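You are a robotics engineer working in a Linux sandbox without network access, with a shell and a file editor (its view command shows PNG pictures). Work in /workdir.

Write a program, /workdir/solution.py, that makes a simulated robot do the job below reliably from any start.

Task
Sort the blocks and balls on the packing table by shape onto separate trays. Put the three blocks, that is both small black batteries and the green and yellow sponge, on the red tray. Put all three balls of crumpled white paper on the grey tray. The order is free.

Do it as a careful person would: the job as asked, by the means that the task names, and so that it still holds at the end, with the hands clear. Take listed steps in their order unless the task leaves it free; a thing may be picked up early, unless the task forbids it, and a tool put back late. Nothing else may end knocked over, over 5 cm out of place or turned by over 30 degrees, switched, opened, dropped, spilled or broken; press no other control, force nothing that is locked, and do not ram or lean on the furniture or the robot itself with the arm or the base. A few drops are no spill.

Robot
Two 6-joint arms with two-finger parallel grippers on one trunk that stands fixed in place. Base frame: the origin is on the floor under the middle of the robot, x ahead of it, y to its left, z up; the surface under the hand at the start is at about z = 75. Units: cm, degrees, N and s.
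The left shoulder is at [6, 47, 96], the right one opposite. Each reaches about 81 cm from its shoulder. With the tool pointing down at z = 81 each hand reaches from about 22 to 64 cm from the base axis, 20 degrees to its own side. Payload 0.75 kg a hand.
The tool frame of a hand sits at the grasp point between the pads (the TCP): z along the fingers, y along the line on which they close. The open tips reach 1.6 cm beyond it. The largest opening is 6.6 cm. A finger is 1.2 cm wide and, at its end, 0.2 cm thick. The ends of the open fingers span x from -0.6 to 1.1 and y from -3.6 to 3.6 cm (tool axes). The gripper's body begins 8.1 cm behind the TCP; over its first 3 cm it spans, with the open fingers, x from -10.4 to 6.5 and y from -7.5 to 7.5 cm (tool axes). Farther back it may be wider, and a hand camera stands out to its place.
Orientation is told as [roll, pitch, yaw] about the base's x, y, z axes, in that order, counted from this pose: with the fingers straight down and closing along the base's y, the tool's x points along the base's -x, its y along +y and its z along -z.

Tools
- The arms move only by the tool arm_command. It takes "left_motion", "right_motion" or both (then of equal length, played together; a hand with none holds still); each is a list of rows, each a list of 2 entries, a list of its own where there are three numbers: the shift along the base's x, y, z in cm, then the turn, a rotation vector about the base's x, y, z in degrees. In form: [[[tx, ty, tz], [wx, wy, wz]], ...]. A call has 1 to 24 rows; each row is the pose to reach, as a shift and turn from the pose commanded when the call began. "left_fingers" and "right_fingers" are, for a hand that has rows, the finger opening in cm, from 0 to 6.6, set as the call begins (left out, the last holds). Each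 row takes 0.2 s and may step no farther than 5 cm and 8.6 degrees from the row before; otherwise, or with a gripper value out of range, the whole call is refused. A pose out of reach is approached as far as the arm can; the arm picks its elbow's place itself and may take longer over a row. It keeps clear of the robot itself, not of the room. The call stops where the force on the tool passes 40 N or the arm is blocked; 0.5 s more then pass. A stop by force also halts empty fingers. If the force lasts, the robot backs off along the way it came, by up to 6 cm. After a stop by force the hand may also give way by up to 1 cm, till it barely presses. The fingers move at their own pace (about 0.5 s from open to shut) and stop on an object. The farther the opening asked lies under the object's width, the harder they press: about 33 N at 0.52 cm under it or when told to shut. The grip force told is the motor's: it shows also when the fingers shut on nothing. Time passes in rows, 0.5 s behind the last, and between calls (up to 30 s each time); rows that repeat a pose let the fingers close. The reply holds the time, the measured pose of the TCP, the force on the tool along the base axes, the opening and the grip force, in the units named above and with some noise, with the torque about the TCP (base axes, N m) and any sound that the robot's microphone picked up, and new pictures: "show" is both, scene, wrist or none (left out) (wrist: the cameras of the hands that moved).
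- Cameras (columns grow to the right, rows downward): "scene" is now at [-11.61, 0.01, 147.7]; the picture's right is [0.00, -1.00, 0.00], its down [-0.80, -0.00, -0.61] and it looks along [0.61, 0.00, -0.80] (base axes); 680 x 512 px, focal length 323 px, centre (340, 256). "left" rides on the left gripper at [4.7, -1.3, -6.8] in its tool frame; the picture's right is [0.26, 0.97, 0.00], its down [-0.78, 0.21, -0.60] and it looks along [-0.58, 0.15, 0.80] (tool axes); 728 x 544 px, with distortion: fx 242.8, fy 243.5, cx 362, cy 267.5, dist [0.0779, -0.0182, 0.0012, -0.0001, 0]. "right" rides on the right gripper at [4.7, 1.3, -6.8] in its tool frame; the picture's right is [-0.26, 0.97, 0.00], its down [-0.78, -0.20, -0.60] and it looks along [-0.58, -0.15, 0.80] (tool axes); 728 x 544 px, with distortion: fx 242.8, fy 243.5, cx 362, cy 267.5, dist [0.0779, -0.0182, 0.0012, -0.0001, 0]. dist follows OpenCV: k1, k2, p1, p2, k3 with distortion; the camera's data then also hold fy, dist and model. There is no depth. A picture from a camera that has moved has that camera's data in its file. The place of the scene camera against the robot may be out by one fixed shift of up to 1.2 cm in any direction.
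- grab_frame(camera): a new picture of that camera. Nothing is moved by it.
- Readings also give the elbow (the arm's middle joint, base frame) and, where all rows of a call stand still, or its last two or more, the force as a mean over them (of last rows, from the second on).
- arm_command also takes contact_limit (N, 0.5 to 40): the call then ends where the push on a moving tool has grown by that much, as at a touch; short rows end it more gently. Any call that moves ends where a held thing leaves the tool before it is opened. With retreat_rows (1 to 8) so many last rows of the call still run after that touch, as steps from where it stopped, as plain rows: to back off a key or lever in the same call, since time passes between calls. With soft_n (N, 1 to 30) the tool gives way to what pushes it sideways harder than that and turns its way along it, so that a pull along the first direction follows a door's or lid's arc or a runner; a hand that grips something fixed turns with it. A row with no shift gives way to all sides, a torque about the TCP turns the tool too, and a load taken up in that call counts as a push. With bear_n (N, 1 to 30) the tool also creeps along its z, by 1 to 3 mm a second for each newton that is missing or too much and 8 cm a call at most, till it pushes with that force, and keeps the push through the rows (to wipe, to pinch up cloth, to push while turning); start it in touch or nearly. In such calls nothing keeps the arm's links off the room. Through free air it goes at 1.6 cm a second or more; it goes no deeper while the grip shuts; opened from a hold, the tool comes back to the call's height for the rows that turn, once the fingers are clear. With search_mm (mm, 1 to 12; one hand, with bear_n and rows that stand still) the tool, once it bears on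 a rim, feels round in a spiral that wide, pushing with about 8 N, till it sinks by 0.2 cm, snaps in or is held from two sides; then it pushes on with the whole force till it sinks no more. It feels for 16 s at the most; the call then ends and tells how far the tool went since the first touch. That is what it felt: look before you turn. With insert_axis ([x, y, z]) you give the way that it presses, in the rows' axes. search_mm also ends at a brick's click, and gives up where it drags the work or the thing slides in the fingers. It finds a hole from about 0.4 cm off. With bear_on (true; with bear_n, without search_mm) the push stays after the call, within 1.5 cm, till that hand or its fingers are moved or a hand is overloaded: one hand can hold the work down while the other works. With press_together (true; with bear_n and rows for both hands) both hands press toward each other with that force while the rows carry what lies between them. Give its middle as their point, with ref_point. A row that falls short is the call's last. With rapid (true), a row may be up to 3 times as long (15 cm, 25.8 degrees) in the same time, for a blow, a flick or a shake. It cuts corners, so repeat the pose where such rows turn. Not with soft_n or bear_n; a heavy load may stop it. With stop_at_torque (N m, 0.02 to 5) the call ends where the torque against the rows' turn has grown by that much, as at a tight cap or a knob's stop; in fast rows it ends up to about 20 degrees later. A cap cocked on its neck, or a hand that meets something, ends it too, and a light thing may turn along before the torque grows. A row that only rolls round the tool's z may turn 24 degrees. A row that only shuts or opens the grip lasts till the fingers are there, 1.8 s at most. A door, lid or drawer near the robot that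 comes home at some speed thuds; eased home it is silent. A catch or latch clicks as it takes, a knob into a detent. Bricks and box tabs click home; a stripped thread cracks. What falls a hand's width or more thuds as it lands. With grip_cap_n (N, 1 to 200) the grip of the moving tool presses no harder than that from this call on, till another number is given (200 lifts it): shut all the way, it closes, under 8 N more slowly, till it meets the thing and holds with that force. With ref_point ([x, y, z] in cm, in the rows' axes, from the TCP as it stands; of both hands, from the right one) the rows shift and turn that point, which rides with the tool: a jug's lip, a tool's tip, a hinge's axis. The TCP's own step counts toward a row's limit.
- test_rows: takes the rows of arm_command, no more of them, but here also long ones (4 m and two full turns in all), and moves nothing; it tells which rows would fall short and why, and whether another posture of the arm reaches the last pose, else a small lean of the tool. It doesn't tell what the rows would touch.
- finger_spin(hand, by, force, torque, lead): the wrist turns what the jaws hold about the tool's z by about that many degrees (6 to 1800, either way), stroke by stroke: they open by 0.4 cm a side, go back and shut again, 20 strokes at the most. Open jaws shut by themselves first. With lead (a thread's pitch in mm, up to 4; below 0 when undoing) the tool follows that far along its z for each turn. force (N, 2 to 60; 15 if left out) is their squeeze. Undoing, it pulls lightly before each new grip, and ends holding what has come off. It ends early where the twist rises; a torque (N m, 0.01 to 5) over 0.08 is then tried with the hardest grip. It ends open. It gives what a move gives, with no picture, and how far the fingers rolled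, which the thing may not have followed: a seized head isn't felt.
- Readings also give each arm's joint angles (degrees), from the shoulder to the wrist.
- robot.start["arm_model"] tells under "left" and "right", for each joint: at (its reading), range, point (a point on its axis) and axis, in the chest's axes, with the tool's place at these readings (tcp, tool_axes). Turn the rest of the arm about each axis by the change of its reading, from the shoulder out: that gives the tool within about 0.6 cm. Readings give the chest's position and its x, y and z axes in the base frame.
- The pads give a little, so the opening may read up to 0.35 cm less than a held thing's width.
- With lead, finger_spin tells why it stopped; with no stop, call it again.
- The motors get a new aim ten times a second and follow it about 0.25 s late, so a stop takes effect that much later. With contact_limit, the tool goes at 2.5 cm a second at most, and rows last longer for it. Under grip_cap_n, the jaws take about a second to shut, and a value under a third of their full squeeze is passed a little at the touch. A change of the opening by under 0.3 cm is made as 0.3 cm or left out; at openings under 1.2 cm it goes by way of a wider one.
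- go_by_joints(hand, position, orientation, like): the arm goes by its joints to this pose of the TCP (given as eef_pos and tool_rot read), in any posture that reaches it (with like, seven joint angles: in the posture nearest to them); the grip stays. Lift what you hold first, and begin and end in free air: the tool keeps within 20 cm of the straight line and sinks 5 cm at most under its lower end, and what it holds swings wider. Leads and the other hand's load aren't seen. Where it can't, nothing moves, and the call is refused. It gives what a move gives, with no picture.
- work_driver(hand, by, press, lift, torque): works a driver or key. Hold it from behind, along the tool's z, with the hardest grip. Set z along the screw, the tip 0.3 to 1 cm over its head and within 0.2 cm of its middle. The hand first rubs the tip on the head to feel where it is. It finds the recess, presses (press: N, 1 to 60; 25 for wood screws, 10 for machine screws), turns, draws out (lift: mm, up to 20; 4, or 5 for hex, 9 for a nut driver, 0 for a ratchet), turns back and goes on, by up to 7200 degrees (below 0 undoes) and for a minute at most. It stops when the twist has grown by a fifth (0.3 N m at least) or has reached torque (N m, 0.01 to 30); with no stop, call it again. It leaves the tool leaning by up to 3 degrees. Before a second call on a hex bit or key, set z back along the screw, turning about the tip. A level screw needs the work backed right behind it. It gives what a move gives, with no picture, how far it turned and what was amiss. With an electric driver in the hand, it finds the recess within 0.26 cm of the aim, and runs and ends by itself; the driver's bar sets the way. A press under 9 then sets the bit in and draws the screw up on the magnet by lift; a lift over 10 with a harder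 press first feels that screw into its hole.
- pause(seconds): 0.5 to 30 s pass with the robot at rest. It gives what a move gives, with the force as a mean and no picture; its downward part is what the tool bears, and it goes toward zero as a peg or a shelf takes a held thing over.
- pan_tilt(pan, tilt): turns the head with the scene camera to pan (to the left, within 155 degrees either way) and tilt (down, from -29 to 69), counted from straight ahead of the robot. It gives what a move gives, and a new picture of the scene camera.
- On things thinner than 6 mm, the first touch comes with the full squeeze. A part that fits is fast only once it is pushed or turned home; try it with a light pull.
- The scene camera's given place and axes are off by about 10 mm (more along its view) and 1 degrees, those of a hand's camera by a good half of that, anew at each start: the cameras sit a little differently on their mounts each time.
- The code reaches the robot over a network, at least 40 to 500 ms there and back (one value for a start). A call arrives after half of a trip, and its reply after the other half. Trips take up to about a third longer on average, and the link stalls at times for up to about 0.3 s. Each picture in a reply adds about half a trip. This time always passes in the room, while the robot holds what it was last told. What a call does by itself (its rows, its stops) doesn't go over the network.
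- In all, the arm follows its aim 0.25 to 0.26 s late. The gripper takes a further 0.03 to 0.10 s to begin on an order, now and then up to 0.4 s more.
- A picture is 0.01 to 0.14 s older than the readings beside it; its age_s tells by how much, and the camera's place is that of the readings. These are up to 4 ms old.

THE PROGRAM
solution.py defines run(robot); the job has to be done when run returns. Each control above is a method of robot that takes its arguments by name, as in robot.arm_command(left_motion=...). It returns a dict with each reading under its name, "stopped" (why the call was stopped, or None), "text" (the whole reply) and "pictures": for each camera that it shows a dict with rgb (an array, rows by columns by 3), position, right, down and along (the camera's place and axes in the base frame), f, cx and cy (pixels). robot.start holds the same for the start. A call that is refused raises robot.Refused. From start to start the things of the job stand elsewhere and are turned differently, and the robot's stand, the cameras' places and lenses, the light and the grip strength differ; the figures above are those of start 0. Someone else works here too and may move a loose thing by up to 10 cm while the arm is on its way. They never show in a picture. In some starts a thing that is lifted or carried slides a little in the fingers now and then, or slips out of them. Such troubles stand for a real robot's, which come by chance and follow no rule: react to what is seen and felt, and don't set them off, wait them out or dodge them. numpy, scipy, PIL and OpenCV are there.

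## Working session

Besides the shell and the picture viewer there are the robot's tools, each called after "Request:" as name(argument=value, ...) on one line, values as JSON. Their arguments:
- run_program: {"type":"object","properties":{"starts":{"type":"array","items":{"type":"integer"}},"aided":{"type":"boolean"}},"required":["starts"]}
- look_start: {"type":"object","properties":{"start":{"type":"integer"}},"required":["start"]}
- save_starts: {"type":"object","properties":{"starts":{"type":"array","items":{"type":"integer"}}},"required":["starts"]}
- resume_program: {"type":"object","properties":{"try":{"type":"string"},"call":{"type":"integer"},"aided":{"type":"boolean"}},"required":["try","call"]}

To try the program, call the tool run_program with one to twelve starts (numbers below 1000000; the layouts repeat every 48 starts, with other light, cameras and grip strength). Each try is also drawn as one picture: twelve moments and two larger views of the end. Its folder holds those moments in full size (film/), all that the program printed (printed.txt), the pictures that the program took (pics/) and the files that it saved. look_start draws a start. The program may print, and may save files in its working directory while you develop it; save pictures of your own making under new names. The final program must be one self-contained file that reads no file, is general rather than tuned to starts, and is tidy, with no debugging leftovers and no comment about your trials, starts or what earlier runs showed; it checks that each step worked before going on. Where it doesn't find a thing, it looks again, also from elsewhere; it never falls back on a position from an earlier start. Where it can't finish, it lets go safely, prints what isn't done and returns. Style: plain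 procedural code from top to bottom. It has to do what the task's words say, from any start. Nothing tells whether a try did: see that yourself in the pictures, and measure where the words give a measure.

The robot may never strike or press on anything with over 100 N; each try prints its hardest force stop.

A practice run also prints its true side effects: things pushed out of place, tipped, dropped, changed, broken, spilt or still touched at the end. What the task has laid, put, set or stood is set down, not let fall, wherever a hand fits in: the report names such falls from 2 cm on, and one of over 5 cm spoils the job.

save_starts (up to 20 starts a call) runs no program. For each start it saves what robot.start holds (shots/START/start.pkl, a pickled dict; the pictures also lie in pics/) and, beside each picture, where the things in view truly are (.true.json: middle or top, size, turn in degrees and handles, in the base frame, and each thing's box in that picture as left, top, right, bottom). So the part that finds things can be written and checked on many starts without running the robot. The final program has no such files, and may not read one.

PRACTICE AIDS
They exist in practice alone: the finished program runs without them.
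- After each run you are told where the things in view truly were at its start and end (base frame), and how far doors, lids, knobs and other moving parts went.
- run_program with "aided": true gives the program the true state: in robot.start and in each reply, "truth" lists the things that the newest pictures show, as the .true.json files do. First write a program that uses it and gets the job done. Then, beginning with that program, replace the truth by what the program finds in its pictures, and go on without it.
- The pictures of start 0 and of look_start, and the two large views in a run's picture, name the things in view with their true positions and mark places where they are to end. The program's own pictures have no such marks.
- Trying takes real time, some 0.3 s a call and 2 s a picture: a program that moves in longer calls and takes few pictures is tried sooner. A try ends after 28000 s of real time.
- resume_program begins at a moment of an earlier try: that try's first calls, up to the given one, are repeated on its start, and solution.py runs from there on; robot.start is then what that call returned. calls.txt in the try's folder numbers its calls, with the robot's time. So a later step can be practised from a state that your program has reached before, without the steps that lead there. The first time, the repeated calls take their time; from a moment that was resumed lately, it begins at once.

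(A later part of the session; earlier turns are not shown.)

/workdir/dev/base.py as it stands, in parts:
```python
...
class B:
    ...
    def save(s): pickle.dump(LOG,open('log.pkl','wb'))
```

Request:
run_program(starts=[1118,1119,1120,1121,1122,1123,1124,1125,1126,1127,1128,1129])

```text
start 1118: the program ran to its end; ended at 485 s after 271 calls; force stops 0; side effects: none; picture: runs/091_start1118/film.png
truly, at the start (base frame, cm): printer battery middle [28.8, -22.8, 76.5], turned -35.0 degrees; red tray top [58.5, -13.4, 75.3], turned 98.0 degrees; printer battery middle [39.5, 6.3, 76.5], turned 14.0 degrees; sponge middle [45.2, -38.4, 76.6]; crumpled wrapper middle [26.4, 9.8, 77.0], turned -165.0 degrees; grey tray top [58.0, 11.5, 75.4], turned -90.0 degrees; paper ball middle [28.3, -8.4, 77.2], turned -145.0 degrees; paper ball middle [40.0, 31.0, 77.2], turned 96.0 degrees; mailer box left flap middle [60.7, -25.4, 80.8], turned to 180.1 degrees (shut 0.0, open 180.0); red tray middle [58.5, -13.4, 77.5], turned 98.0 degrees; long wrapped lamp middle [60.6, -32.3, 77.4], turned -89.0 degrees; green pass sticker middle [50.0, 25.1, 75.1], turned -90.0 degrees; grey tray middle [58.0, 11.5, 76.5], turned -90.0 degrees; short wrapped lamp middle [59.3, -37.3, 77.4], turned -88.0 degrees; green pass sticker middle [55.0, 25.5, 75.1], turned -80.0 degrees; sticker sheet middle [55.0, 25.5, 75.0], turned -86.0 degrees
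truly, at the end (base frame, cm): printer battery middle [49.5, -18.0, 76.9], turned -50.0 degrees; red tray top [58.5, -13.4, 75.3], turned 98.0 degrees; printer battery middle [49.8, -9.5, 76.9], turned -63.0 degrees; sponge middle [57.5, -13.6, 77.0]; crumpled wrapper middle [52.5, 7.7, 77.4], turned -20.0 degrees; grey tray top [57.3, 12.0, 75.4], turned -90.0 degrees; paper ball middle [59.4, 14.7, 77.7], turned -109.0 degrees; paper ball middle [50.9, 15.9, 77.7], turned 49.0 degrees; parcel scale tare button middle [48.8, 39.0, 76.9], slid to -0.0 (shut 0.0, open 0.2); mailer box right flap middle [61.7, -52.4, 82.6], turned to 152.1 degrees (shut 0.0, open 180.0); parcel scale middle [59.5, 46.5, 75.9], turned -90.0 degrees; long wrapped lamp middle [61.8, -46.2, 77.4], turned -88.0 degrees; long wrapped lamp middle [61.1, -41.5, 77.4], turned -88.0 degrees; short wrapped lamp middle [59.3, -37.3, 77.4], turned -88.0 degrees; mailer box middle [60.9, -39.2, 78.0], turned -88.0 degrees; green pass sticker middle [50.0, 25.1, 75.1], turned -90.0 degrees
truly, parts that move: mailer box left flap turns from 0 (shut) to 180 (open) degrees: 180.1 at the start, 180.1 to 180.1 on the way, 180.1 at the end; parcel scale tare button slides from 0 (shut) to 2 (open) mm: -0 at the start, -0 to -0 on the way, -0 at the end; mailer box right flap turns from 0 (shut) to 180 (open) degrees: 152 at the start, 152 to 152.1 on the way, 152.1 at the end
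Done: the blocks are on the red tray, the balls on the grey tray.

start 1119: the program ran to its end; ended at 455 s after 261 calls; force stops 0; side effects: none; picture: runs/091_start1119/film.png
truly, at the start (base frame, cm): printer battery middle [26.1, -14.6, 76.5], turned -153.0 degrees; red tray top [67.9, -13.5, 75.3], turned -80.0 degrees; printer battery middle [30.5, 10.8, 76.5], turned 180.0 degrees; sponge middle [39.3, -31.6, 76.6]; crumpled wrapper middle [35.9, 21.9, 77.0], turned 105.0 degrees; grey tray top [63.0, 11.5, 75.4], turned -90.0 degrees; paper ball middle [35.5, -0.7, 77.2], turned 6.0 degrees; paper ball middle [41.7, 35.2, 77.2], turned 28.0 degrees; green pass sticker middle [55.0, 25.1, 75.1], turned -90.0 degrees; green pass sticker middle [60.0, 25.5, 75.1], turned -80.0 degrees; sticker sheet middle [60.0, 25.5, 75.0], turned -86.0 degrees; grey tray middle [63.0, 11.5, 76.5], turned -90.0 degrees; green pass sticker middle [65.0, 25.8, 75.1], turned -70.0 degrees; mailer box left flap middle [65.7, -25.4, 80.8], turned to 180.1 degrees (shut 0.0, open 180.0); red tray middle [67.9, -13.5, 77.5], turned -80.0 degrees
truly, at the end (base frame, cm): printer battery middle [55.9, -9.5, 76.9], turned 101.0 degrees; red tray top [67.9, -13.4, 75.3], turned -81.0 degrees; printer battery middle [56.4, -16.4, 76.9], turned 98.0 degrees; sponge middle [67.3, -11.7, 77.0]; crumpled wrapper middle [58.4, 8.7, 77.4], turned 143.0 degrees; grey tray top [63.0, 11.5, 75.4], turned -90.0 degrees; paper ball middle [58.0, 16.9, 77.7], turned -13.0 degrees; paper ball middle [67.8, 11.7, 77.3], turned -7.0 degrees; parcel scale tare button middle [53.8, 39.0, 76.9], slid to -0.0 (shut 0.0, open 0.2); mailer box right flap middle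 [66.7, -52.4, 82.6], turned to 152.0 degrees (shut 0.0, open 180.0); parcel scale middle [64.5, 46.5, 75.9], turned -90.0 degrees; long wrapped lamp middle [66.8, -46.2, 77.4], turned -88.0 degrees; short wrapped lamp middle [64.3, -37.3, 77.4], turned -88.0 degrees; long wrapped lamp middle [66.1, -41.5, 77.4], turned -88.0 degrees; mailer box middle [65.9, -39.2, 78.0], turned -88.0 degrees
truly, parts that move: mailer box left flap turns from 0 (shut) to 180 (open) degrees: 180.1 at the start, 180.1 to 180.1 on the way, 180.1 at the end; mailer box right flap turns from 0 (shut) to 180 (open) degrees: 152 at the start, 152 to 152 on the way, 152 at the end; parcel scale tare button slides from 0 (shut) to 2 (open) mm: -0 at the start, -0 to -0 on the way, -0 at the end; mailer box lid turns from 0 (shut) to 180 (open) degrees: 180.4 at the start, 180.4 to 180.4 on the way, 180.4 at the end
Done: the blocks are on the red tray, the balls on the grey tray.

start 1120: the program ran to its end; ended at 420 s after 251 calls; force stops 0; side effects: none; picture: runs/091_start1120/film.png
truly, at the start (base frame, cm): printer battery middle [31.7, -12.9, 76.5], turned -8.0 degrees; red tray top [60.0, -10.0, 75.3], turned -90.0 degrees; printer battery middle [26.6, 14.0, 76.5], turned -136.0 degrees; sponge middle [41.0, -38.7, 76.6]; crumpled wrapper middle [41.2, 9.7, 77.0], turned 101.0 degrees; grey tray top [58.0, 11.5, 75.4], turned -90.0 degrees; paper ball middle [32.6, 1.8, 77.2], turned -76.0 degrees; paper ball middle [30.8, 29.9, 77.2], turned -122.0 degrees; green pass sticker middle [50.0, 25.1, 75.1], turned -90.0 degrees; red tray middle [60.0, -10.0, 77.5], turned -90.0 degrees; mailer box left flap middle [60.7, -25.4, 80.8], turned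 to 180.1 degrees (shut 0.0, open 180.0); green pass sticker middle [55.0, 25.5, 75.1], turned -80.0 degrees; sticker sheet middle [55.0, 25.5, 75.0], turned -86.0 degrees; grey tray middle [58.0, 11.5, 76.5], turned -90.0 degrees; long wrapped lamp middle [60.6, -32.3, 77.4], turned -89.0 degrees; green pass sticker middle [60.0, 25.8, 75.1], turned -70.0 degrees
truly, at the end (base frame, cm): printer battery middle [49.4, -14.2, 76.9], turned -75.0 degrees; red tray top [60.0, -10.0, 75.3], turned -90.0 degrees; printer battery middle [50.0, -6.2, 76.9], turned 136.0 degrees; sponge middle [59.4, -12.0, 77.0]; crumpled wrapper middle [60.8, 14.7, 77.4], turned 144.0 degrees; grey tray top [58.0, 11.5, 75.4], turned -90.0 degrees; paper ball middle [51.4, 7.7, 77.7], turned -62.0 degrees; paper ball middle [51.4, 15.6, 77.7], turned -154.0 degrees; mailer box right flap middle [61.7, -52.4, 82.6], turned to 152.0 degrees (shut 0.0, open 180.0); parcel scale middle [59.5, 46.5, 75.9], turned -90.0 degrees; long wrapped lamp middle [61.8, -46.1, 77.4], turned -88.0 degrees; long wrapped lamp middle [61.1, -41.5, 77.4], turned -88.0 degrees; short wrapped lamp middle [59.3, -37.3, 77.4], turned -88.0 degrees; mailer box middle [61.0, -39.2, 78.0], turned -88.0 degrees; green pass sticker middle [50.0, 25.1, 75.1], turned -90.0 degrees; long wrapped lamp middle [60.6, -32.3, 77.4], turned -89.0 degrees
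truly, parts that move: mailer box left flap turns from 0 (shut) to 180 (open) degrees: 180.1 at the start, 180.1 to 180.1 on the way, 180.1 at the end; mailer box right flap turns from 0 (shut) to 180 (open) degrees: 152 at the start, 152 to 152 on the way, 152 at the end; parcel scale tare button slides from 0 (shut) to 2 (open) mm: -0 at the start, -0 to -0 on the way, -0 at the end; mailer box lid turns from 0 (shut) to 180 (open) degrees: 180.4 at the start, 180.4 to 180.4 on the way, 180.4 at the end
Done: the blocks are on the red tray, the balls on the grey tray.

start 1121: the program ran to its end; ended at 423 s after 212 calls; force stops 0; side effects: none; picture: runs/091_start1121/film.png
truly, at the start (base frame, cm): printer battery middle [22.9, -19.6, 76.5], turned 142.0 degrees; red tray top [60.0, -15.0, 75.3], turned -90.0 degrees; printer battery middle [37.9, -0.3, 76.5], turned -94.0 degrees; sponge middle [25.5, -41.1, 76.6]; crumpled wrapper middle [31.2, 9.6, 77.0], turned 63.0 degrees; grey tray top [58.0, 6.5, 75.4], turned -90.0 degrees; paper ball middle [29.1, -2.5, 77.2], turned -102.0 degrees; paper ball middle [27.9, 21.3, 77.2], turned 52.0 degrees; green pass sticker middle [50.0, 20.1, 75.1], turned -90.0 degrees; green pass sticker middle [55.0, 20.5, 75.1], turned -80.0 degrees; sticker sheet middle [55.0, 20.5, 75.0], turned -86.0 degrees; grey tray middle [58.0, 6.5, 76.5], turned -90.0 degrees; mailer box left flap middle [60.7, -30.4, 80.8], turned to 180.1 degrees (shut 0.0, open 180.0); green pass sticker middle [60.0, 20.8, 75.1], turned -70.0 degrees; red tray middle [60.0, -15.0, 77.5], turned -90.0 degrees; long wrapped lamp middle [60.6, -37.3, 77.4], turned -89.0 degrees
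truly, at the end (base frame, cm): printer battery middle [49.2, -18.7, 76.9], turned 173.0 degrees; red tray top [60.0, -15.0, 75.3], turned -90.0 degrees; printer battery middle [50.4, -9.8, 76.9], turned -69.0 degrees; sponge middle [57.8, -18.5, 77.0]; crumpled wrapper middle [52.7, 3.1, 77.4], turned 146.0 degrees; grey tray top [58.0, 6.5, 75.4], turned -90.0 degrees; paper ball middle [52.9, 11.1, 77.7], turned -102.0 degrees; paper ball middle [60.7, 9.4, 77.7], turned 47.0 degrees; mailer box right flap middle [61.7, -57.4, 82.6], turned to 152.0 degrees (shut 0.0, open 180.0); short wrapped lamp middle [59.3, -42.3, 77.4], turned -88.0 degrees; long wrapped lamp middle [61.1, -46.5, 77.4], turned -88.0 degrees; long wrapped lamp middle [61.8, -51.2, 77.4], turned -88.0 degrees; mailer box middle [60.9, -44.2, 78.0], turned -88.0 degrees; parcel scale middle [59.5, 41.5, 75.9], turned -90.0 degrees; long wrapped lamp middle [60.6, -37.3, 77.4], turned -89.0 degrees; mailer box left flap middle [60.7, -30.4, 80.8], turned to 180.1 degrees (shut 0.0, open 180.0)
truly, parts that move: mailer box left flap turns from 0 (shut) to 180 (open) degrees: 180.1 at the start, 180.1 to 180.1 on the way, 180.1 at the end; mailer box right flap turns from 0 (shut) to 180 (open) degrees: 152 at the start, 152 to 152 on the way, 152 at the end; parcel scale tare button slides from 0 (shut) to 2 (open) mm: -0 at the start, -0 to -0 on the way, -0 at the end; mailer box lid turns from 0 (shut) to 180 (open) degrees: 180.4 at the start, 180.4 to 180.4 on the way, 180.4 at the end
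Done: the blocks are on the red tray, the balls on the grey tray.

start 1122: the program ran to its end; ended at 400 s after 244 calls; force stops 0; side effects: none; picture: runs/091_start1122/film.png
truly, at the start (base frame, cm): printer battery middle [24.4, -15.7, 76.5], turned -76.0 degrees; red tray top [55.0, -5.0, 75.3], turned -90.0 degrees; printer battery middle [21.4, 17.0, 76.5], turned 100.0 degrees; sponge middle [30.5, -26.7, 76.6]; crumpled wrapper middle [24.0, 30.7, 77.0], turned 13.0 degrees; grey tray top [53.0, 16.5, 75.4], turned -90.0 degrees; paper ball middle [22.5, 4.0, 77.2], turned 109.0 degrees; paper ball middle [26.4, 39.8, 77.2], turned -1.0 degrees; mailer box right flap middle [56.7, -47.4, 82.6], turned to 152.0 degrees (shut 0.0, open 180.0); long wrapped lamp middle [56.8, -41.1, 77.4], turned -88.0 degrees; green pass sticker middle [45.0, 30.1, 75.1], turned -90.0 degrees; long wrapped lamp middle [56.1, -36.5, 77.4], turned -88.0 degrees; grey tray middle [53.0, 16.5, 76.5], turned -90.0 degrees; short wrapped lamp middle [54.3, -32.3, 77.4], turned -88.0 degrees; mailer box middle [56.0, -34.2, 78.0], turned -88.0 degrees; green pass sticker middle [50.0, 30.5, 75.1], turned -80.0 degrees
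truly, at the end (base frame, cm): printer battery middle [54.0, -9.7, 76.9], turned 164.0 degrees; red tray top [54.7, -4.9, 75.3], turned -90.0 degrees; printer battery middle [42.5, -0.1, 76.9], turned -180.0 degrees; sponge middle [46.5, -8.0, 77.0]; crumpled wrapper middle [57.6, 19.9, 77.4], turned 140.0 degrees; grey tray top [53.0, 16.5, 75.4], turned -90.0 degrees; paper ball middle [47.3, 13.4, 77.7], turned -134.0 degrees; paper ball middle [47.0, 19.3, 77.7], turned -33.0 degrees; mailer box right flap middle [56.7, -47.4, 82.6], turned to 152.0 degrees (shut 0.0, open 180.0); parcel scale middle [54.5, 51.5, 75.9], turned -90.0 degrees; long wrapped lamp middle [56.8, -41.1, 77.4], turned -88.0 degrees; long wrapped lamp middle [56.1, -36.5, 77.4], turned -88.0 degrees; blue bin middle [60.0, -68.2, 81.5], turned -96.0 degrees; green pass sticker middle [45.0, 30.1, 75.1], turned -90.0 degrees; short wrapped lamp middle [54.3, -32.3, 77.4], turned -88.0 degrees; mailer box middle [56.0, -34.2, 78.0], turned -88.0 degrees
truly, parts that move: mailer box right flap turns from 0 (shut) to 180 (open) degrees: 152 at the start, 152 to 152 on the way, 152 at the end; parcel scale tare button slides from 0 (shut) to 2 (open) mm: -0 at the start, -0 to -0 on the way, -0 at the end; mailer box left flap turns from 0 (shut) to 180 (open) degrees: 180.1 at the start, 180.1 to 180.1 on the way, 180.1 at the end; mailer box lid turns from 0 (shut) to 180 (open) degrees: 180.4 at the start, 180.4 to 180.4 on the way, 180.4 at the end
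Done: the blocks are on the red tray, the balls on the grey tray.

start 1123: the program ran to its end; ended at 379 s after 253 calls; force stops 0; side effects: none; picture: runs/091_start1123/film.png
truly, at the start (base frame, cm): printer battery middle [23.7, -3.3, 76.5], turned -132.0 degrees; red tray top [61.3, -8.6, 75.3], turned 94.0 degrees; printer battery middle [24.1, 10.6, 76.5], turned 14.0 degrees; sponge middle [32.2, -21.2, 76.6]; crumpled wrapper middle [28.4, 23.1, 77.0], turned 9.0 degrees; grey tray top [58.0, 16.5, 75.4], turned -90.0 degrees; paper ball middle [33.2, 3.4, 77.2], turned 102.0 degrees; paper ball middle [38.2, 19.0, 77.2], turned 165.0 degrees; green pass sticker middle [50.0, 30.1, 75.1], turned -90.0 degrees; mailer box left flap middle [60.7, -20.4, 80.8], turned to 180.1 degrees (shut 0.0, open 180.0); green pass sticker middle [55.0, 30.5, 75.1], turned -80.0 degrees; sticker sheet middle [55.0, 30.5, 75.0], turned -86.0 degrees; red tray middle [61.3, -8.6, 77.5], turned 94.0 degrees; grey tray middle [58.0, 16.5, 76.5], turned -90.0 degrees; parcel scale tare button middle [48.8, 44.0, 76.9], slid to -0.0 (shut 0.0, open 0.2); green pass sticker middle [60.0, 30.8, 75.1], turned -70.0 degrees
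truly, at the end (base frame, cm): printer battery middle [50.6, -11.9, 76.9], turned 109.0 degrees; red tray top [61.3, -8.6, 75.3], turned 94.0 degrees; printer battery middle [50.5, -3.7, 76.9], turned -72.0 degrees; sponge middle [59.7, -7.3, 77.0]; crumpled wrapper middle [53.5, 12.9, 77.4], turned 0.0 degrees; grey tray top [58.0, 16.5, 75.4], turned -90.0 degrees; paper ball middle [51.7, 20.0, 77.7], turned 100.0 degrees; paper ball middle [59.9, 19.8, 77.7], turned 147.0 degrees; parcel scale tare button middle [48.8, 44.0, 76.9], slid to -0.0 (shut 0.0, open 0.2); mailer box right flap middle [61.7, -47.4, 82.6], turned to 152.0 degrees (shut 0.0, open 180.0); parcel scale middle [59.5, 51.5, 75.9], turned -90.0 degrees; green pass sticker middle [50.0, 30.1, 75.1], turned -90.0 degrees; long wrapped lamp middle [61.8, -41.2, 77.4], turned -88.0 degrees; long wrapped lamp middle [61.1, -36.5, 77.4], turned -88.0 degrees; green pass sticker middle [55.0, 30.5, 75.1], turned -80.0 degrees; sticker sheet middle [55.0, 30.5, 75.0], turned -86.0 degrees
truly, parts that move: mailer box left flap turns from 0 (shut) to 180 (open) degrees: 180.1 at the start, 180 to 180.1 on the way, 180 at the end; parcel scale tare button slides from 0 (shut) to 2 (open) mm: -0 at the start, -0 to -0 on the way, -0 at the end; mailer box right flap turns from 0 (shut) to 180 (open) degrees: 152 at the start, 152 to 152 on the way, 152 at the end; mailer box lid turns from 0 (shut) to 180 (open) degrees: 180.4 at the start, 180.4 to 180.4 on the way, 180.4 at the end
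Done: the blocks are on the red tray, the balls on the grey tray.

start 1124: the program ran to its end; ended at 489 s after 269 calls; force stops 0; side effects: none; picture: runs/091_start1124/film.png
truly, at the start (base frame, cm): printer battery middle [22.7, -11.2, 76.5], turned 109.0 degrees; red tray top [60.0, -5.0, 75.3], turned -90.0 degrees; printer battery middle [27.7, 8.3, 76.5], turned 147.0 degrees; sponge middle [30.4, -32.3, 76.6]; crumpled wrapper middle [35.8, 16.7, 77.0], turned -85.0 degrees; grey tray top [58.0, 16.5, 75.4], turned -90.0 degrees; paper ball middle [32.5, -1.1, 77.2], turned 28.0 degrees; paper ball middle [31.4, 39.8, 77.2], turned -158.0 degrees; green pass sticker middle [50.0, 30.1, 75.1], turned -90.0 degrees; green pass sticker middle [55.0, 30.5, 75.1], turned -80.0 degrees; sticker sheet middle [55.0, 30.5, 75.0], turned -86.0 degrees; grey tray middle [58.0, 16.5, 76.5], turned -90.0 degrees; green pass sticker middle [60.0, 30.8, 75.1], turned -70.0 degrees; mailer box left flap middle [60.7, -20.4, 80.8], turned to 180.1 degrees (shut 0.0, open 180.0); red tray middle [60.0, -5.0, 77.5], turned -90.0 degrees
truly, at the end (base frame, cm): printer battery middle [49.6, -8.2, 76.9], turned 179.0 degrees; red tray top [60.0, -5.0, 75.3], turned -90.0 degrees; printer battery middle [50.1, 0.0, 76.9], turned -176.0 degrees; sponge middle [58.1, -4.8, 77.0]; crumpled wrapper middle [53.2, 14.6, 77.4], turned 5.0 degrees; grey tray top [58.1, 16.9, 75.4], turned -89.0 degrees; paper ball middle [60.9, 22.0, 77.7], turned 9.0 degrees; paper ball middle [52.4, 21.7, 77.7], turned 148.0 degrees; mailer box right flap middle [61.7, -47.4, 82.6], turned to 152.0 degrees (shut 0.0, open 180.0); parcel scale middle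 [59.5, 51.5, 75.9], turned -90.0 degrees; green pass sticker middle [50.0, 30.1, 75.1], turned -90.0 degrees; long wrapped lamp middle [61.8, -41.1, 77.4], turned -88.0 degrees; long wrapped lamp middle [61.1, -36.5, 77.4], turned -88.0 degrees; blue bin middle [65.0, -68.2, 81.5], turned -96.0 degrees; short wrapped lamp middle [59.3, -32.3, 77.4], turned -88.0 degrees; green pass sticker middle [55.0, 30.5, 75.1], turned -80.0 degrees
truly, parts that move: mailer box left flap turns from 0 (shut) to 180 (open) degrees: 180.1 at the start, 180.1 to 180.1 on the way, 180.1 at the end; mailer box right flap turns from 0 (shut) to 180 (open) degrees: 152 at the start, 152 to 152 on the way, 152 at the end; parcel scale tare button slides from 0 (shut) to 2 (open) mm: -0 at the start, -0 to -0 on the way, -0 at the end
Done: the blocks are on the red tray, the balls on the grey tray.

start 1125: the program ran to its end; ended at 523 s after 306 calls; force stops 0; side effects: none; picture: runs/091_start1125/film.png
truly, at the start (base frame, cm): printer battery middle [23.2, -16.4, 76.5], turned 34.0 degrees; red tray top [60.0, -5.0, 75.3], turned -90.0 degrees; printer battery middle [28.2, 16.6, 76.5], turned 124.0 degrees; sponge middle [35.7, -26.1, 76.6]; crumpled wrapper middle [41.3, 16.1, 77.0], turned -98.0 degrees; grey tray top [58.0, 16.5, 75.4], turned -90.0 degrees; paper ball middle [30.2, 7.3, 77.2], turned 5.0 degrees; paper ball middle [37.9, 39.9, 77.2], turned -23.0 degrees; green pass sticker middle [50.0, 30.1, 75.1], turned -90.0 degrees; green pass sticker middle [55.0, 30.5, 75.1], turned -80.0 degrees; sticker sheet middle [55.0, 30.5, 75.0], turned -86.0 degrees; parcel scale tare button middle [48.7, 44.1, 76.9], slid to -0.0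 (shut 0.0, open 0.2); grey tray middle [58.0, 16.5, 76.5], turned -90.0 degrees; red tray middle [60.0, -5.0, 77.5], turned -90.0 degrees; mailer box left flap middle [60.7, -20.4, 80.8], turned to 180.1 degrees (shut 0.0, open 180.0); green pass sticker middle [60.0, 30.8, 75.1], turned -70.0 degrees
truly, at the end (base frame, cm): printer battery middle [49.2, -9.6, 76.9], turned 4.0 degrees; red tray top [60.0, -5.0, 75.3], turned -90.0 degrees; printer battery middle [48.5, -0.2, 76.9], turned 177.0 degrees; sponge middle [58.4, -6.1, 77.0]; crumpled wrapper middle [53.4, 13.3, 77.4], turned 174.0 degrees; grey tray top [58.0, 16.5, 75.4], turned -90.0 degrees; paper ball middle [51.8, 20.9, 77.7], turned 13.0 degrees; paper ball middle [60.0, 19.3, 77.7], turned -56.0 degrees; mailer box right flap middle [61.7, -47.4, 82.6], turned to 152.0 degrees (shut 0.0, open 180.0); parcel scale middle [59.5, 51.5, 75.9], turned -90.0 degrees; green pass sticker middle [50.0, 30.2, 75.1], turned -90.0 degrees; long wrapped lamp middle [61.8, -41.1, 77.4], turned -88.0 degrees; long wrapped lamp middle [61.1, -36.5, 77.4], turned -88.0 degrees; short wrapped lamp middle [59.3, -32.3, 77.4], turned -88.0 degrees; blue bin middle [65.0, -68.2, 81.5], turned -96.0 degrees; green pass sticker middle [55.0, 30.5, 75.1], turned -80.0 degrees
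truly, parts that move: parcel scale tare button slides from 0 (shut) to 2 (open) mm: -0 at the start, -0 to -0 on the way, -0 at the end; mailer box left flap turns from 0 (shut) to 180 (open) degrees: 180.1 at the start, 180.1 to 180.1 on the way, 180.1 at the end; mailer box right flap turns from 0 (shut) to 180 (open) degrees: 152 at the start, 152 to 152 on the way, 152 at the end; mailer box lid turns from 0 (shut) to 180 (open) degrees: 180.4 at the start, 180.4 to 180.4 on the way, 180.4 at the end
Done: the blocks are on the red tray, the balls on the grey tray.

start 1126: the program ran to its end; ended at 498 s after 268 calls; force stops 0; side effects: none; picture: runs/091_start1126/film.png
truly, at the start (base frame, cm): printer battery middle [29.8, -12.1, 76.5], turned -177.0 degrees; red tray top [60.0, -10.0, 75.3], turned -90.0 degrees; printer battery middle [38.0, 14.7, 76.5], turned 139.0 degrees; sponge middle [38.4, -37.2, 76.6]; crumpled wrapper middle [29.8, 14.2, 77.0], turned 81.0 degrees; grey tray top [58.0, 11.5, 75.4], turned -90.0 degrees; paper ball middle [26.1, 0.3, 77.2], turned -132.0 degrees; paper ball middle [37.8, 40.0, 77.2], turned 56.0 degrees; red tray middle [60.0, -10.0, 77.5], turned -90.0 degrees; mailer box left flap middle [60.7, -25.4, 80.8], turned to 180.1 degrees (shut 0.0, open 180.0); green pass sticker middle [50.0, 25.1, 75.1], turned -90.0 degrees; green pass sticker middle [55.0, 25.5, 75.1], turned -80.0 degrees; sticker sheet middle [55.0, 25.5, 75.0], turned -86.0 degrees; grey tray middle [58.0, 11.5, 76.5], turned -90.0 degrees; long wrapped lamp middle [60.6, -32.3, 77.4], turned -89.0 degrees; green pass sticker middle [60.0, 25.8, 75.1], turned -70.0 degrees
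truly, at the end (base frame, cm): printer battery middle [50.0, -14.0, 76.9], turned 89.0 degrees; red tray top [60.0, -10.0, 75.3], turned -90.0 degrees; printer battery middle [50.7, -5.3, 76.9], turned 120.0 degrees; sponge middle [60.6, -11.4, 77.0]; crumpled wrapper middle [53.4, 16.7, 77.4], turned -6.0 degrees; grey tray top [58.0, 11.5, 75.4], turned -90.0 degrees; paper ball middle [52.2, 7.7, 77.7], turned -138.0 degrees; paper ball middle [60.7, 9.5, 77.7], turned 19.0 degrees; parcel scale tare button middle [48.8, 39.0, 76.9], slid to -0.0 (shut 0.0, open 0.2); mailer box right flap middle [61.7, -52.4, 82.6], turned to 152.0 degrees (shut 0.0, open 180.0); long wrapped lamp middle [61.8, -46.2, 77.4], turned -88.0 degrees; parcel scale middle [59.5, 46.5, 75.9], turned -90.0 degrees; long wrapped lamp middle [61.1, -41.5, 77.4], turned -88.0 degrees; short wrapped lamp middle [59.3, -37.3, 77.4], turned -88.0 degrees; mailer box middle [60.9, -39.2, 78.0], turned -88.0 degrees; long wrapped lamp middle [60.6, -32.3, 77.4], turned -89.0 degrees
truly, parts that move: mailer box left flap turns from 0 (shut) to 180 (open) degrees: 180.1 at the start, 180.1 to 180.1 on the way, 180.1 at the end; mailer box right flap turns from 0 (shut) to 180 (open) degrees: 152 at the start, 152 to 152 on the way, 152 at the end; parcel scale tare button slides from 0 (shut) to 2 (open) mm: -0 at the start, -0 to -0 on the way, -0 at the end; mailer box lid turns from 0 (shut) to 180 (open) degrees: 180.4 at the start, 180.4 to 180.4 on the way, 180.4 at the end
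Done: the blocks are on the red tray, the balls on the grey tray.

start 1127: the program ran to its end; ended at 476 s after 259 calls; force stops 0; side effects: none; picture: runs/091_start1127/film.png
truly, at the start (base frame, cm): printer battery middle [27.9, -22.2, 76.5], turned 61.0 degrees; red tray top [60.0, -10.0, 75.3], turned -90.0 degrees; printer battery middle [25.7, 8.3, 76.5], turned 43.0 degrees; sponge middle [32.8, -36.6, 76.6]; crumpled wrapper middle [40.3, 18.5, 77.0], turned -100.0 degrees; grey tray top [58.0, 11.5, 75.4], turned -90.0 degrees; paper ball middle [34.5, -4.0, 77.2], turned -21.0 degrees; paper ball middle [32.6, 19.6, 77.2], turned 7.0 degrees; green pass sticker middle [50.0, 25.1, 75.1], turned -90.0 degrees; green pass sticker middle [55.0, 25.5, 75.1], turned -80.0 degrees; sticker sheet middle [55.0, 25.5, 75.0], turned -86.0 degrees; grey tray middle [58.0, 11.5, 76.5], turned -90.0 degrees; mailer box left flap middle [60.7, -25.4, 80.8], turned to 180.1 degrees (shut 0.0, open 180.0); green pass sticker middle [60.0, 25.8, 75.1], turned -70.0 degrees; red tray middle [60.0, -10.0, 77.5], turned -90.0 degrees; long wrapped lamp middle [60.6, -32.3, 77.4], turned -89.0 degrees
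truly, at the end (base frame, cm): printer battery middle [49.3, -15.2, 76.9], turned -179.0 degrees; red tray top [60.0, -10.0, 75.3], turned -90.0 degrees; printer battery middle [50.5, -7.2, 76.9], turned -73.0 degrees; sponge middle [57.7, -13.6, 77.0]; crumpled wrapper middle [53.8, 9.1, 77.4], turned -4.0 degrees; grey tray top [57.9, 11.6, 75.4], turned -90.0 degrees; paper ball middle [60.5, 15.0, 77.7], turned -26.0 degrees; paper ball middle [52.3, 16.0, 77.7], turned -16.0 degrees; parcel scale tare button middle [48.8, 39.0, 76.9], slid to -0.0 (shut 0.0, open 0.2); mailer box right flap middle [61.7, -52.4, 82.6], turned to 152.0 degrees (shut 0.0, open 180.0); parcel scale middle [59.5, 46.5, 75.9], turned -90.0 degrees; long wrapped lamp middle [61.8, -46.2, 77.4], turned -88.0 degrees; long wrapped lamp middle [61.1, -41.5, 77.4], turned -88.0 degrees; short wrapped lamp middle [59.3, -37.3, 77.4], turned -88.0 degrees; mailer box middle [60.9, -39.2, 78.0], turned -88.0 degrees; green pass sticker middle [50.0, 25.1, 75.1], turned -90.0 degrees
truly, parts that move: mailer box left flap turns from 0 (shut) to 180 (open) degrees: 180.1 at the start, 180.1 to 180.1 on the way, 180.1 at the end; mailer box right flap turns from 0 (shut) to 180 (open) degrees: 152 at the start, 152 to 152 on the way, 152 at the end; parcel scale tare button slides from 0 (shut) to 2 (open) mm: -0 at the start, -0 to -0 on the way, -0 at the end; mailer box lid turns from 0 (shut) to 180 (open) degrees: 180.4 at the start, 180.4 to 180.4 on the way, 180.4 at the end
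Done: the blocks are on the red tray, the balls on the grey tray.

start 1128: the program ran to its end; ended at 491 s after 379 calls; force stops 0; side effects: none; picture: runs/091_start1128/film.png
truly, at the start (base frame, cm): printer battery middle [22.1, -16.9, 76.5], turned 110.0 degrees; red tray top [60.0, -15.0, 75.3], turned -90.0 degrees; printer battery middle [26.1, 5.6, 76.5], turned 119.0 degrees; sponge middle [37.6, -46.0, 76.6]; crumpled wrapper middle [39.3, 8.0, 77.0], turned -92.0 degrees; grey tray top [58.0, 6.5, 75.4], turned -90.0 degrees; paper ball middle [37.7, -2.4, 77.2], turned -82.0 degrees; paper ball middle [37.4, 33.8, 77.2], turned -48.0 degrees; mailer box right flap middle [61.7, -57.4, 82.6], turned to 152.0 degrees (shut 0.0, open 180.0); short wrapped lamp middle [59.3, -42.3, 77.4], turned -88.0 degrees; long wrapped lamp middle [61.1, -46.5, 77.4], turned -88.0 degrees; green pass sticker middle [50.0, 20.1, 75.1], turned -90.0 degrees; mailer box middle [61.0, -44.2, 78.0], turned -88.0 degrees; long wrapped lamp middle [61.8, -51.1, 77.4], turned -88.0 degrees; long wrapped lamp middle [60.6, -37.3, 77.4], turned -89.0 degrees; mailer box left flap middle [60.7, -30.4, 80.8], turned to 180.1 degrees (shut 0.0, open 180.0)
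truly, at the end (base frame, cm): printer battery middle [51.8, -10.4, 76.9], turned -78.0 degrees; red tray top [60.0, -15.0, 75.3], turned -90.0 degrees; printer battery middle [49.3, -19.0, 76.9], turned 179.0 degrees; sponge middle [58.7, -18.0, 77.0]; crumpled wrapper middle [61.3, 8.2, 77.4], turned -25.0 degrees; grey tray top [58.0, 6.5, 75.4], turned -90.0 degrees; paper ball middle [52.6, 2.3, 77.7], turned -74.0 degrees; paper ball middle [51.8, 9.9, 77.7], turned -85.0 degrees; mailer box right flap middle [61.7, -57.4, 82.6], turned to 152.0 degrees (shut 0.0, open 180.0); short wrapped lamp middle [59.3, -42.3, 77.4], turned -88.0 degrees; long wrapped lamp middle [61.1, -46.5, 77.4], turned -88.0 degrees; long wrapped lamp middle [61.8, -51.1, 77.4], turned -88.0 degrees; mailer box middle [61.0, -44.2, 78.0], turned -88.0 degrees; parcel scale middle [59.5, 41.5, 75.9], turned -90.0 degrees; long wrapped lamp middle [60.6, -37.3, 77.4], turned -89.0 degrees; mailer box left flap middle [60.7, -30.4, 80.8], turned to 180.1 degrees (shut 0.0, open 180.0)
truly, parts that move: mailer box right flap turns from 0 (shut) to 180 (open) degrees: 152 at the start, 152 to 152 on the way, 152 at the end; mailer box left flap turns from 0 (shut) to 180 (open) degrees: 180.1 at the start, 180.1 to 180.1 on the way, 180.1 at the end; parcel scale tare button slides from 0 (shut) to 2 (open) mm: -0 at the start, -0 to -0 on the way, -0 at the end; mailer box lid turns from 0 (shut) to 180 (open) degrees: 180.4 at the start, 180.4 to 180.4 on the way, 180.4 at the end
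Done: the blocks are on the red tray, the balls on the grey tray.

start 1129: the program ran to its end; ended at 487 s after 324 calls; force stops 0; side effects: none; picture: runs/091_start1129/film.png
truly, at the start (base frame, cm): printer battery middle [29.8, -3.8, 76.5], turned -94.0 degrees; red tray top [65.0, 0.0, 75.3], turned -90.0 degrees; printer battery middle [30.4, 16.0, 76.5], turned -158.0 degrees; sponge middle [29.2, -21.7, 76.6]; crumpled wrapper middle [45.4, 36.0, 77.0], turned 87.0 degrees; grey tray top [63.0, 21.5, 75.4], turned -90.0 degrees; paper ball middle [33.1, 3.9, 77.2], turned 73.0 degrees; paper ball middle [36.3, 40.9, 77.2], turned -128.0 degrees; green pass sticker middle [55.0, 35.1, 75.1], turned -90.0 degrees; parcel scale tare button middle [53.8, 49.0, 76.9], slid to -0.0 (shut 0.0, open 0.2); green pass sticker middle [60.0, 35.5, 75.1], turned -80.0 degrees; sticker sheet middle [60.0, 35.5, 75.0], turned -86.0 degrees; grey tray middle [63.0, 21.5, 76.5], turned -90.0 degrees; green pass sticker middle [65.0, 35.8, 75.1], turned -70.0 degrees
truly, at the end (base frame, cm): printer battery middle [53.7, -3.8, 76.9], turned -82.0 degrees; red tray top [64.3, 0.4, 75.3], turned -90.0 degrees; printer battery middle [52.7, 5.2, 76.9], turned 177.0 degrees; sponge middle [64.0, 1.7, 77.0]; crumpled wrapper middle [57.6, 18.2, 77.4], turned 156.0 degrees; grey tray top [63.0, 21.5, 75.4], turned -90.0 degrees; paper ball middle [55.8, 26.5, 77.7], turned 57.0 degrees; paper ball middle [64.8, 25.0, 77.7], turned -150.0 degrees; green pass sticker middle [55.0, 35.1, 75.1], turned -90.0 degrees; mailer box right flap middle [66.7, -42.4, 82.6], turned to 152.0 degrees (shut 0.0, open 180.0); parcel scale middle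 [64.5, 56.5, 75.9], turned -90.0 degrees; green pass sticker middle [60.0, 35.5, 75.1], turned -80.0 degrees; sticker sheet middle [60.0, 35.5, 75.0], turned -86.0 degrees
truly, parts that move: parcel scale tare button slides from 0 (shut) to 2 (open) mm: -0 at the start, -0 to -0 on the way, -0 at the end; mailer box right flap turns from 0 (shut) to 180 (open) degrees: 152 at the start, 152 to 152 on the way, 152 at the end; mailer box left flap turns from 0 (shut) to 180 (open) degrees: 180.1 at the start, 180.1 to 180.1 on the way, 180.1 at the end
Done: the blocks are on the red tray, the balls on the grey tray.
```

```bash
cd /workdir && python3 - <<'E'
from PIL import Image, ImageDraw
import glob
for name,rng in (('090',range(1106,1118)),('091',range(1118,1130))):
    out=Image.new('RGB',(520*3,290*4))
    for i,s in enumerate(rng):
        f=sorted(glob.glob(f'runs/{name}_start{s}/film/*.png'))[-1]
        im=Image.open(f).convert('RGB'); w,h=im.size
        im=im.crop((int(w*.25),int(h*.24),int(w*.72),int(h*.62))).resize((520,290),Image.LANCZOS)
        ImageDraw.Draw(im).text((4,276),str(s),fill=(255,255,0))
        out.paste(im,((i%3)*520,(i//3)*290))
    out.save(f'/tmp/ends_{name}.png')
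E
ls runs/090_start1108/pics | grep -c png; grep -v arm_command runs/090_start1108/calls.txt | awk '{printf "%s:%s(%s) ", $1,$2,substr($4,1,4)}'
```

```text
104
3:6.6(pan_) 4:6.7(grab) 6:11.2(grab) 8:13.2(grab) 12:21.6(grab) 14:23.9(grab) 17:29.0(grab) 20:40.5(grab) 22:44.2(grab) 46:79.9(grab) 50:91.3(grab) 52:93.4(grab) 78:132.7(grab) 82:143.6(grab) 84:146.3(grab) 111:184.9(grab) 115:193.7(grab) 117:196.4(grab) 142:234.7(grab) 146:242.2(grab) 148:244.2(grab) 174:279.5(grab) 178:287.5(grab) 181:290.5(grab) 190:301.6(grab) 192:302.8(grab) 196:305.8(grab) 198:307.0(grab) 204:311.5(grab) 206:312.8(grab) 209:314.8(grab) 215:319.1(grab) 218:321.2(grab) 220:322.5(grab) 222:324.0(grab) 251:368.9(grab) 255:376.5(grab) 258:379.5(grab) 268:391.1(grab) 270:392.4(grab) 272:393.6(grab) 274:394.9(grab) 276:396.1(grab) 278:397.3(grab) 280:398.6(grab) 290:406.0(grab) 292:408.1(grab) 295:410.1(grab) 300:413.7(grab) 303:415.8(grab) 305:417.4(grab) 311:421.8(grab) 314:423.8(grab) 316:425.1(grab) 318:426.3(grab) 320:427.5(grab) 325:431.1(grab) 330:434.9(grab) 333:437.1(grab) 338:440.9(grab) 342:448.3(grab) 344:450.7(grab) 346:452.7(grab) 348:454.6(grab) 350:456.5(grab) 352:458.1(grab) 354:460.6(grab) 356:462.5(grab) 358:464.6(grab) 362:470.2(grab) 364:472.1(grab) 366:473.8(grab) 368:475.7(grab) 370:477.1(grab) 372:479.2(grab) 374:480.9(grab) 376:482.5(grab) 381:492.5(grab) 383:495.3(grab) 387:502.1(grab) 389:504.3(grab) 423:552.0(grab) 426:558.1(grab) 428:560.7(grab) 437:572.6(grab) 439:574.1(grab) 442:576.1(grab) 445:578.4(grab) 447:579.6(grab) 450:581.7(grab) 452:582.9(grab) 455:585.8(grab) 458:588.0(grab) 462:591.0(grab) 468:595.4(grab) 470:596.6(grab) 473:598.7(grab) 480:603.9(grab) 485:607.5(grab) 488:609.7(grab) 523:662.2(grab) 
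```

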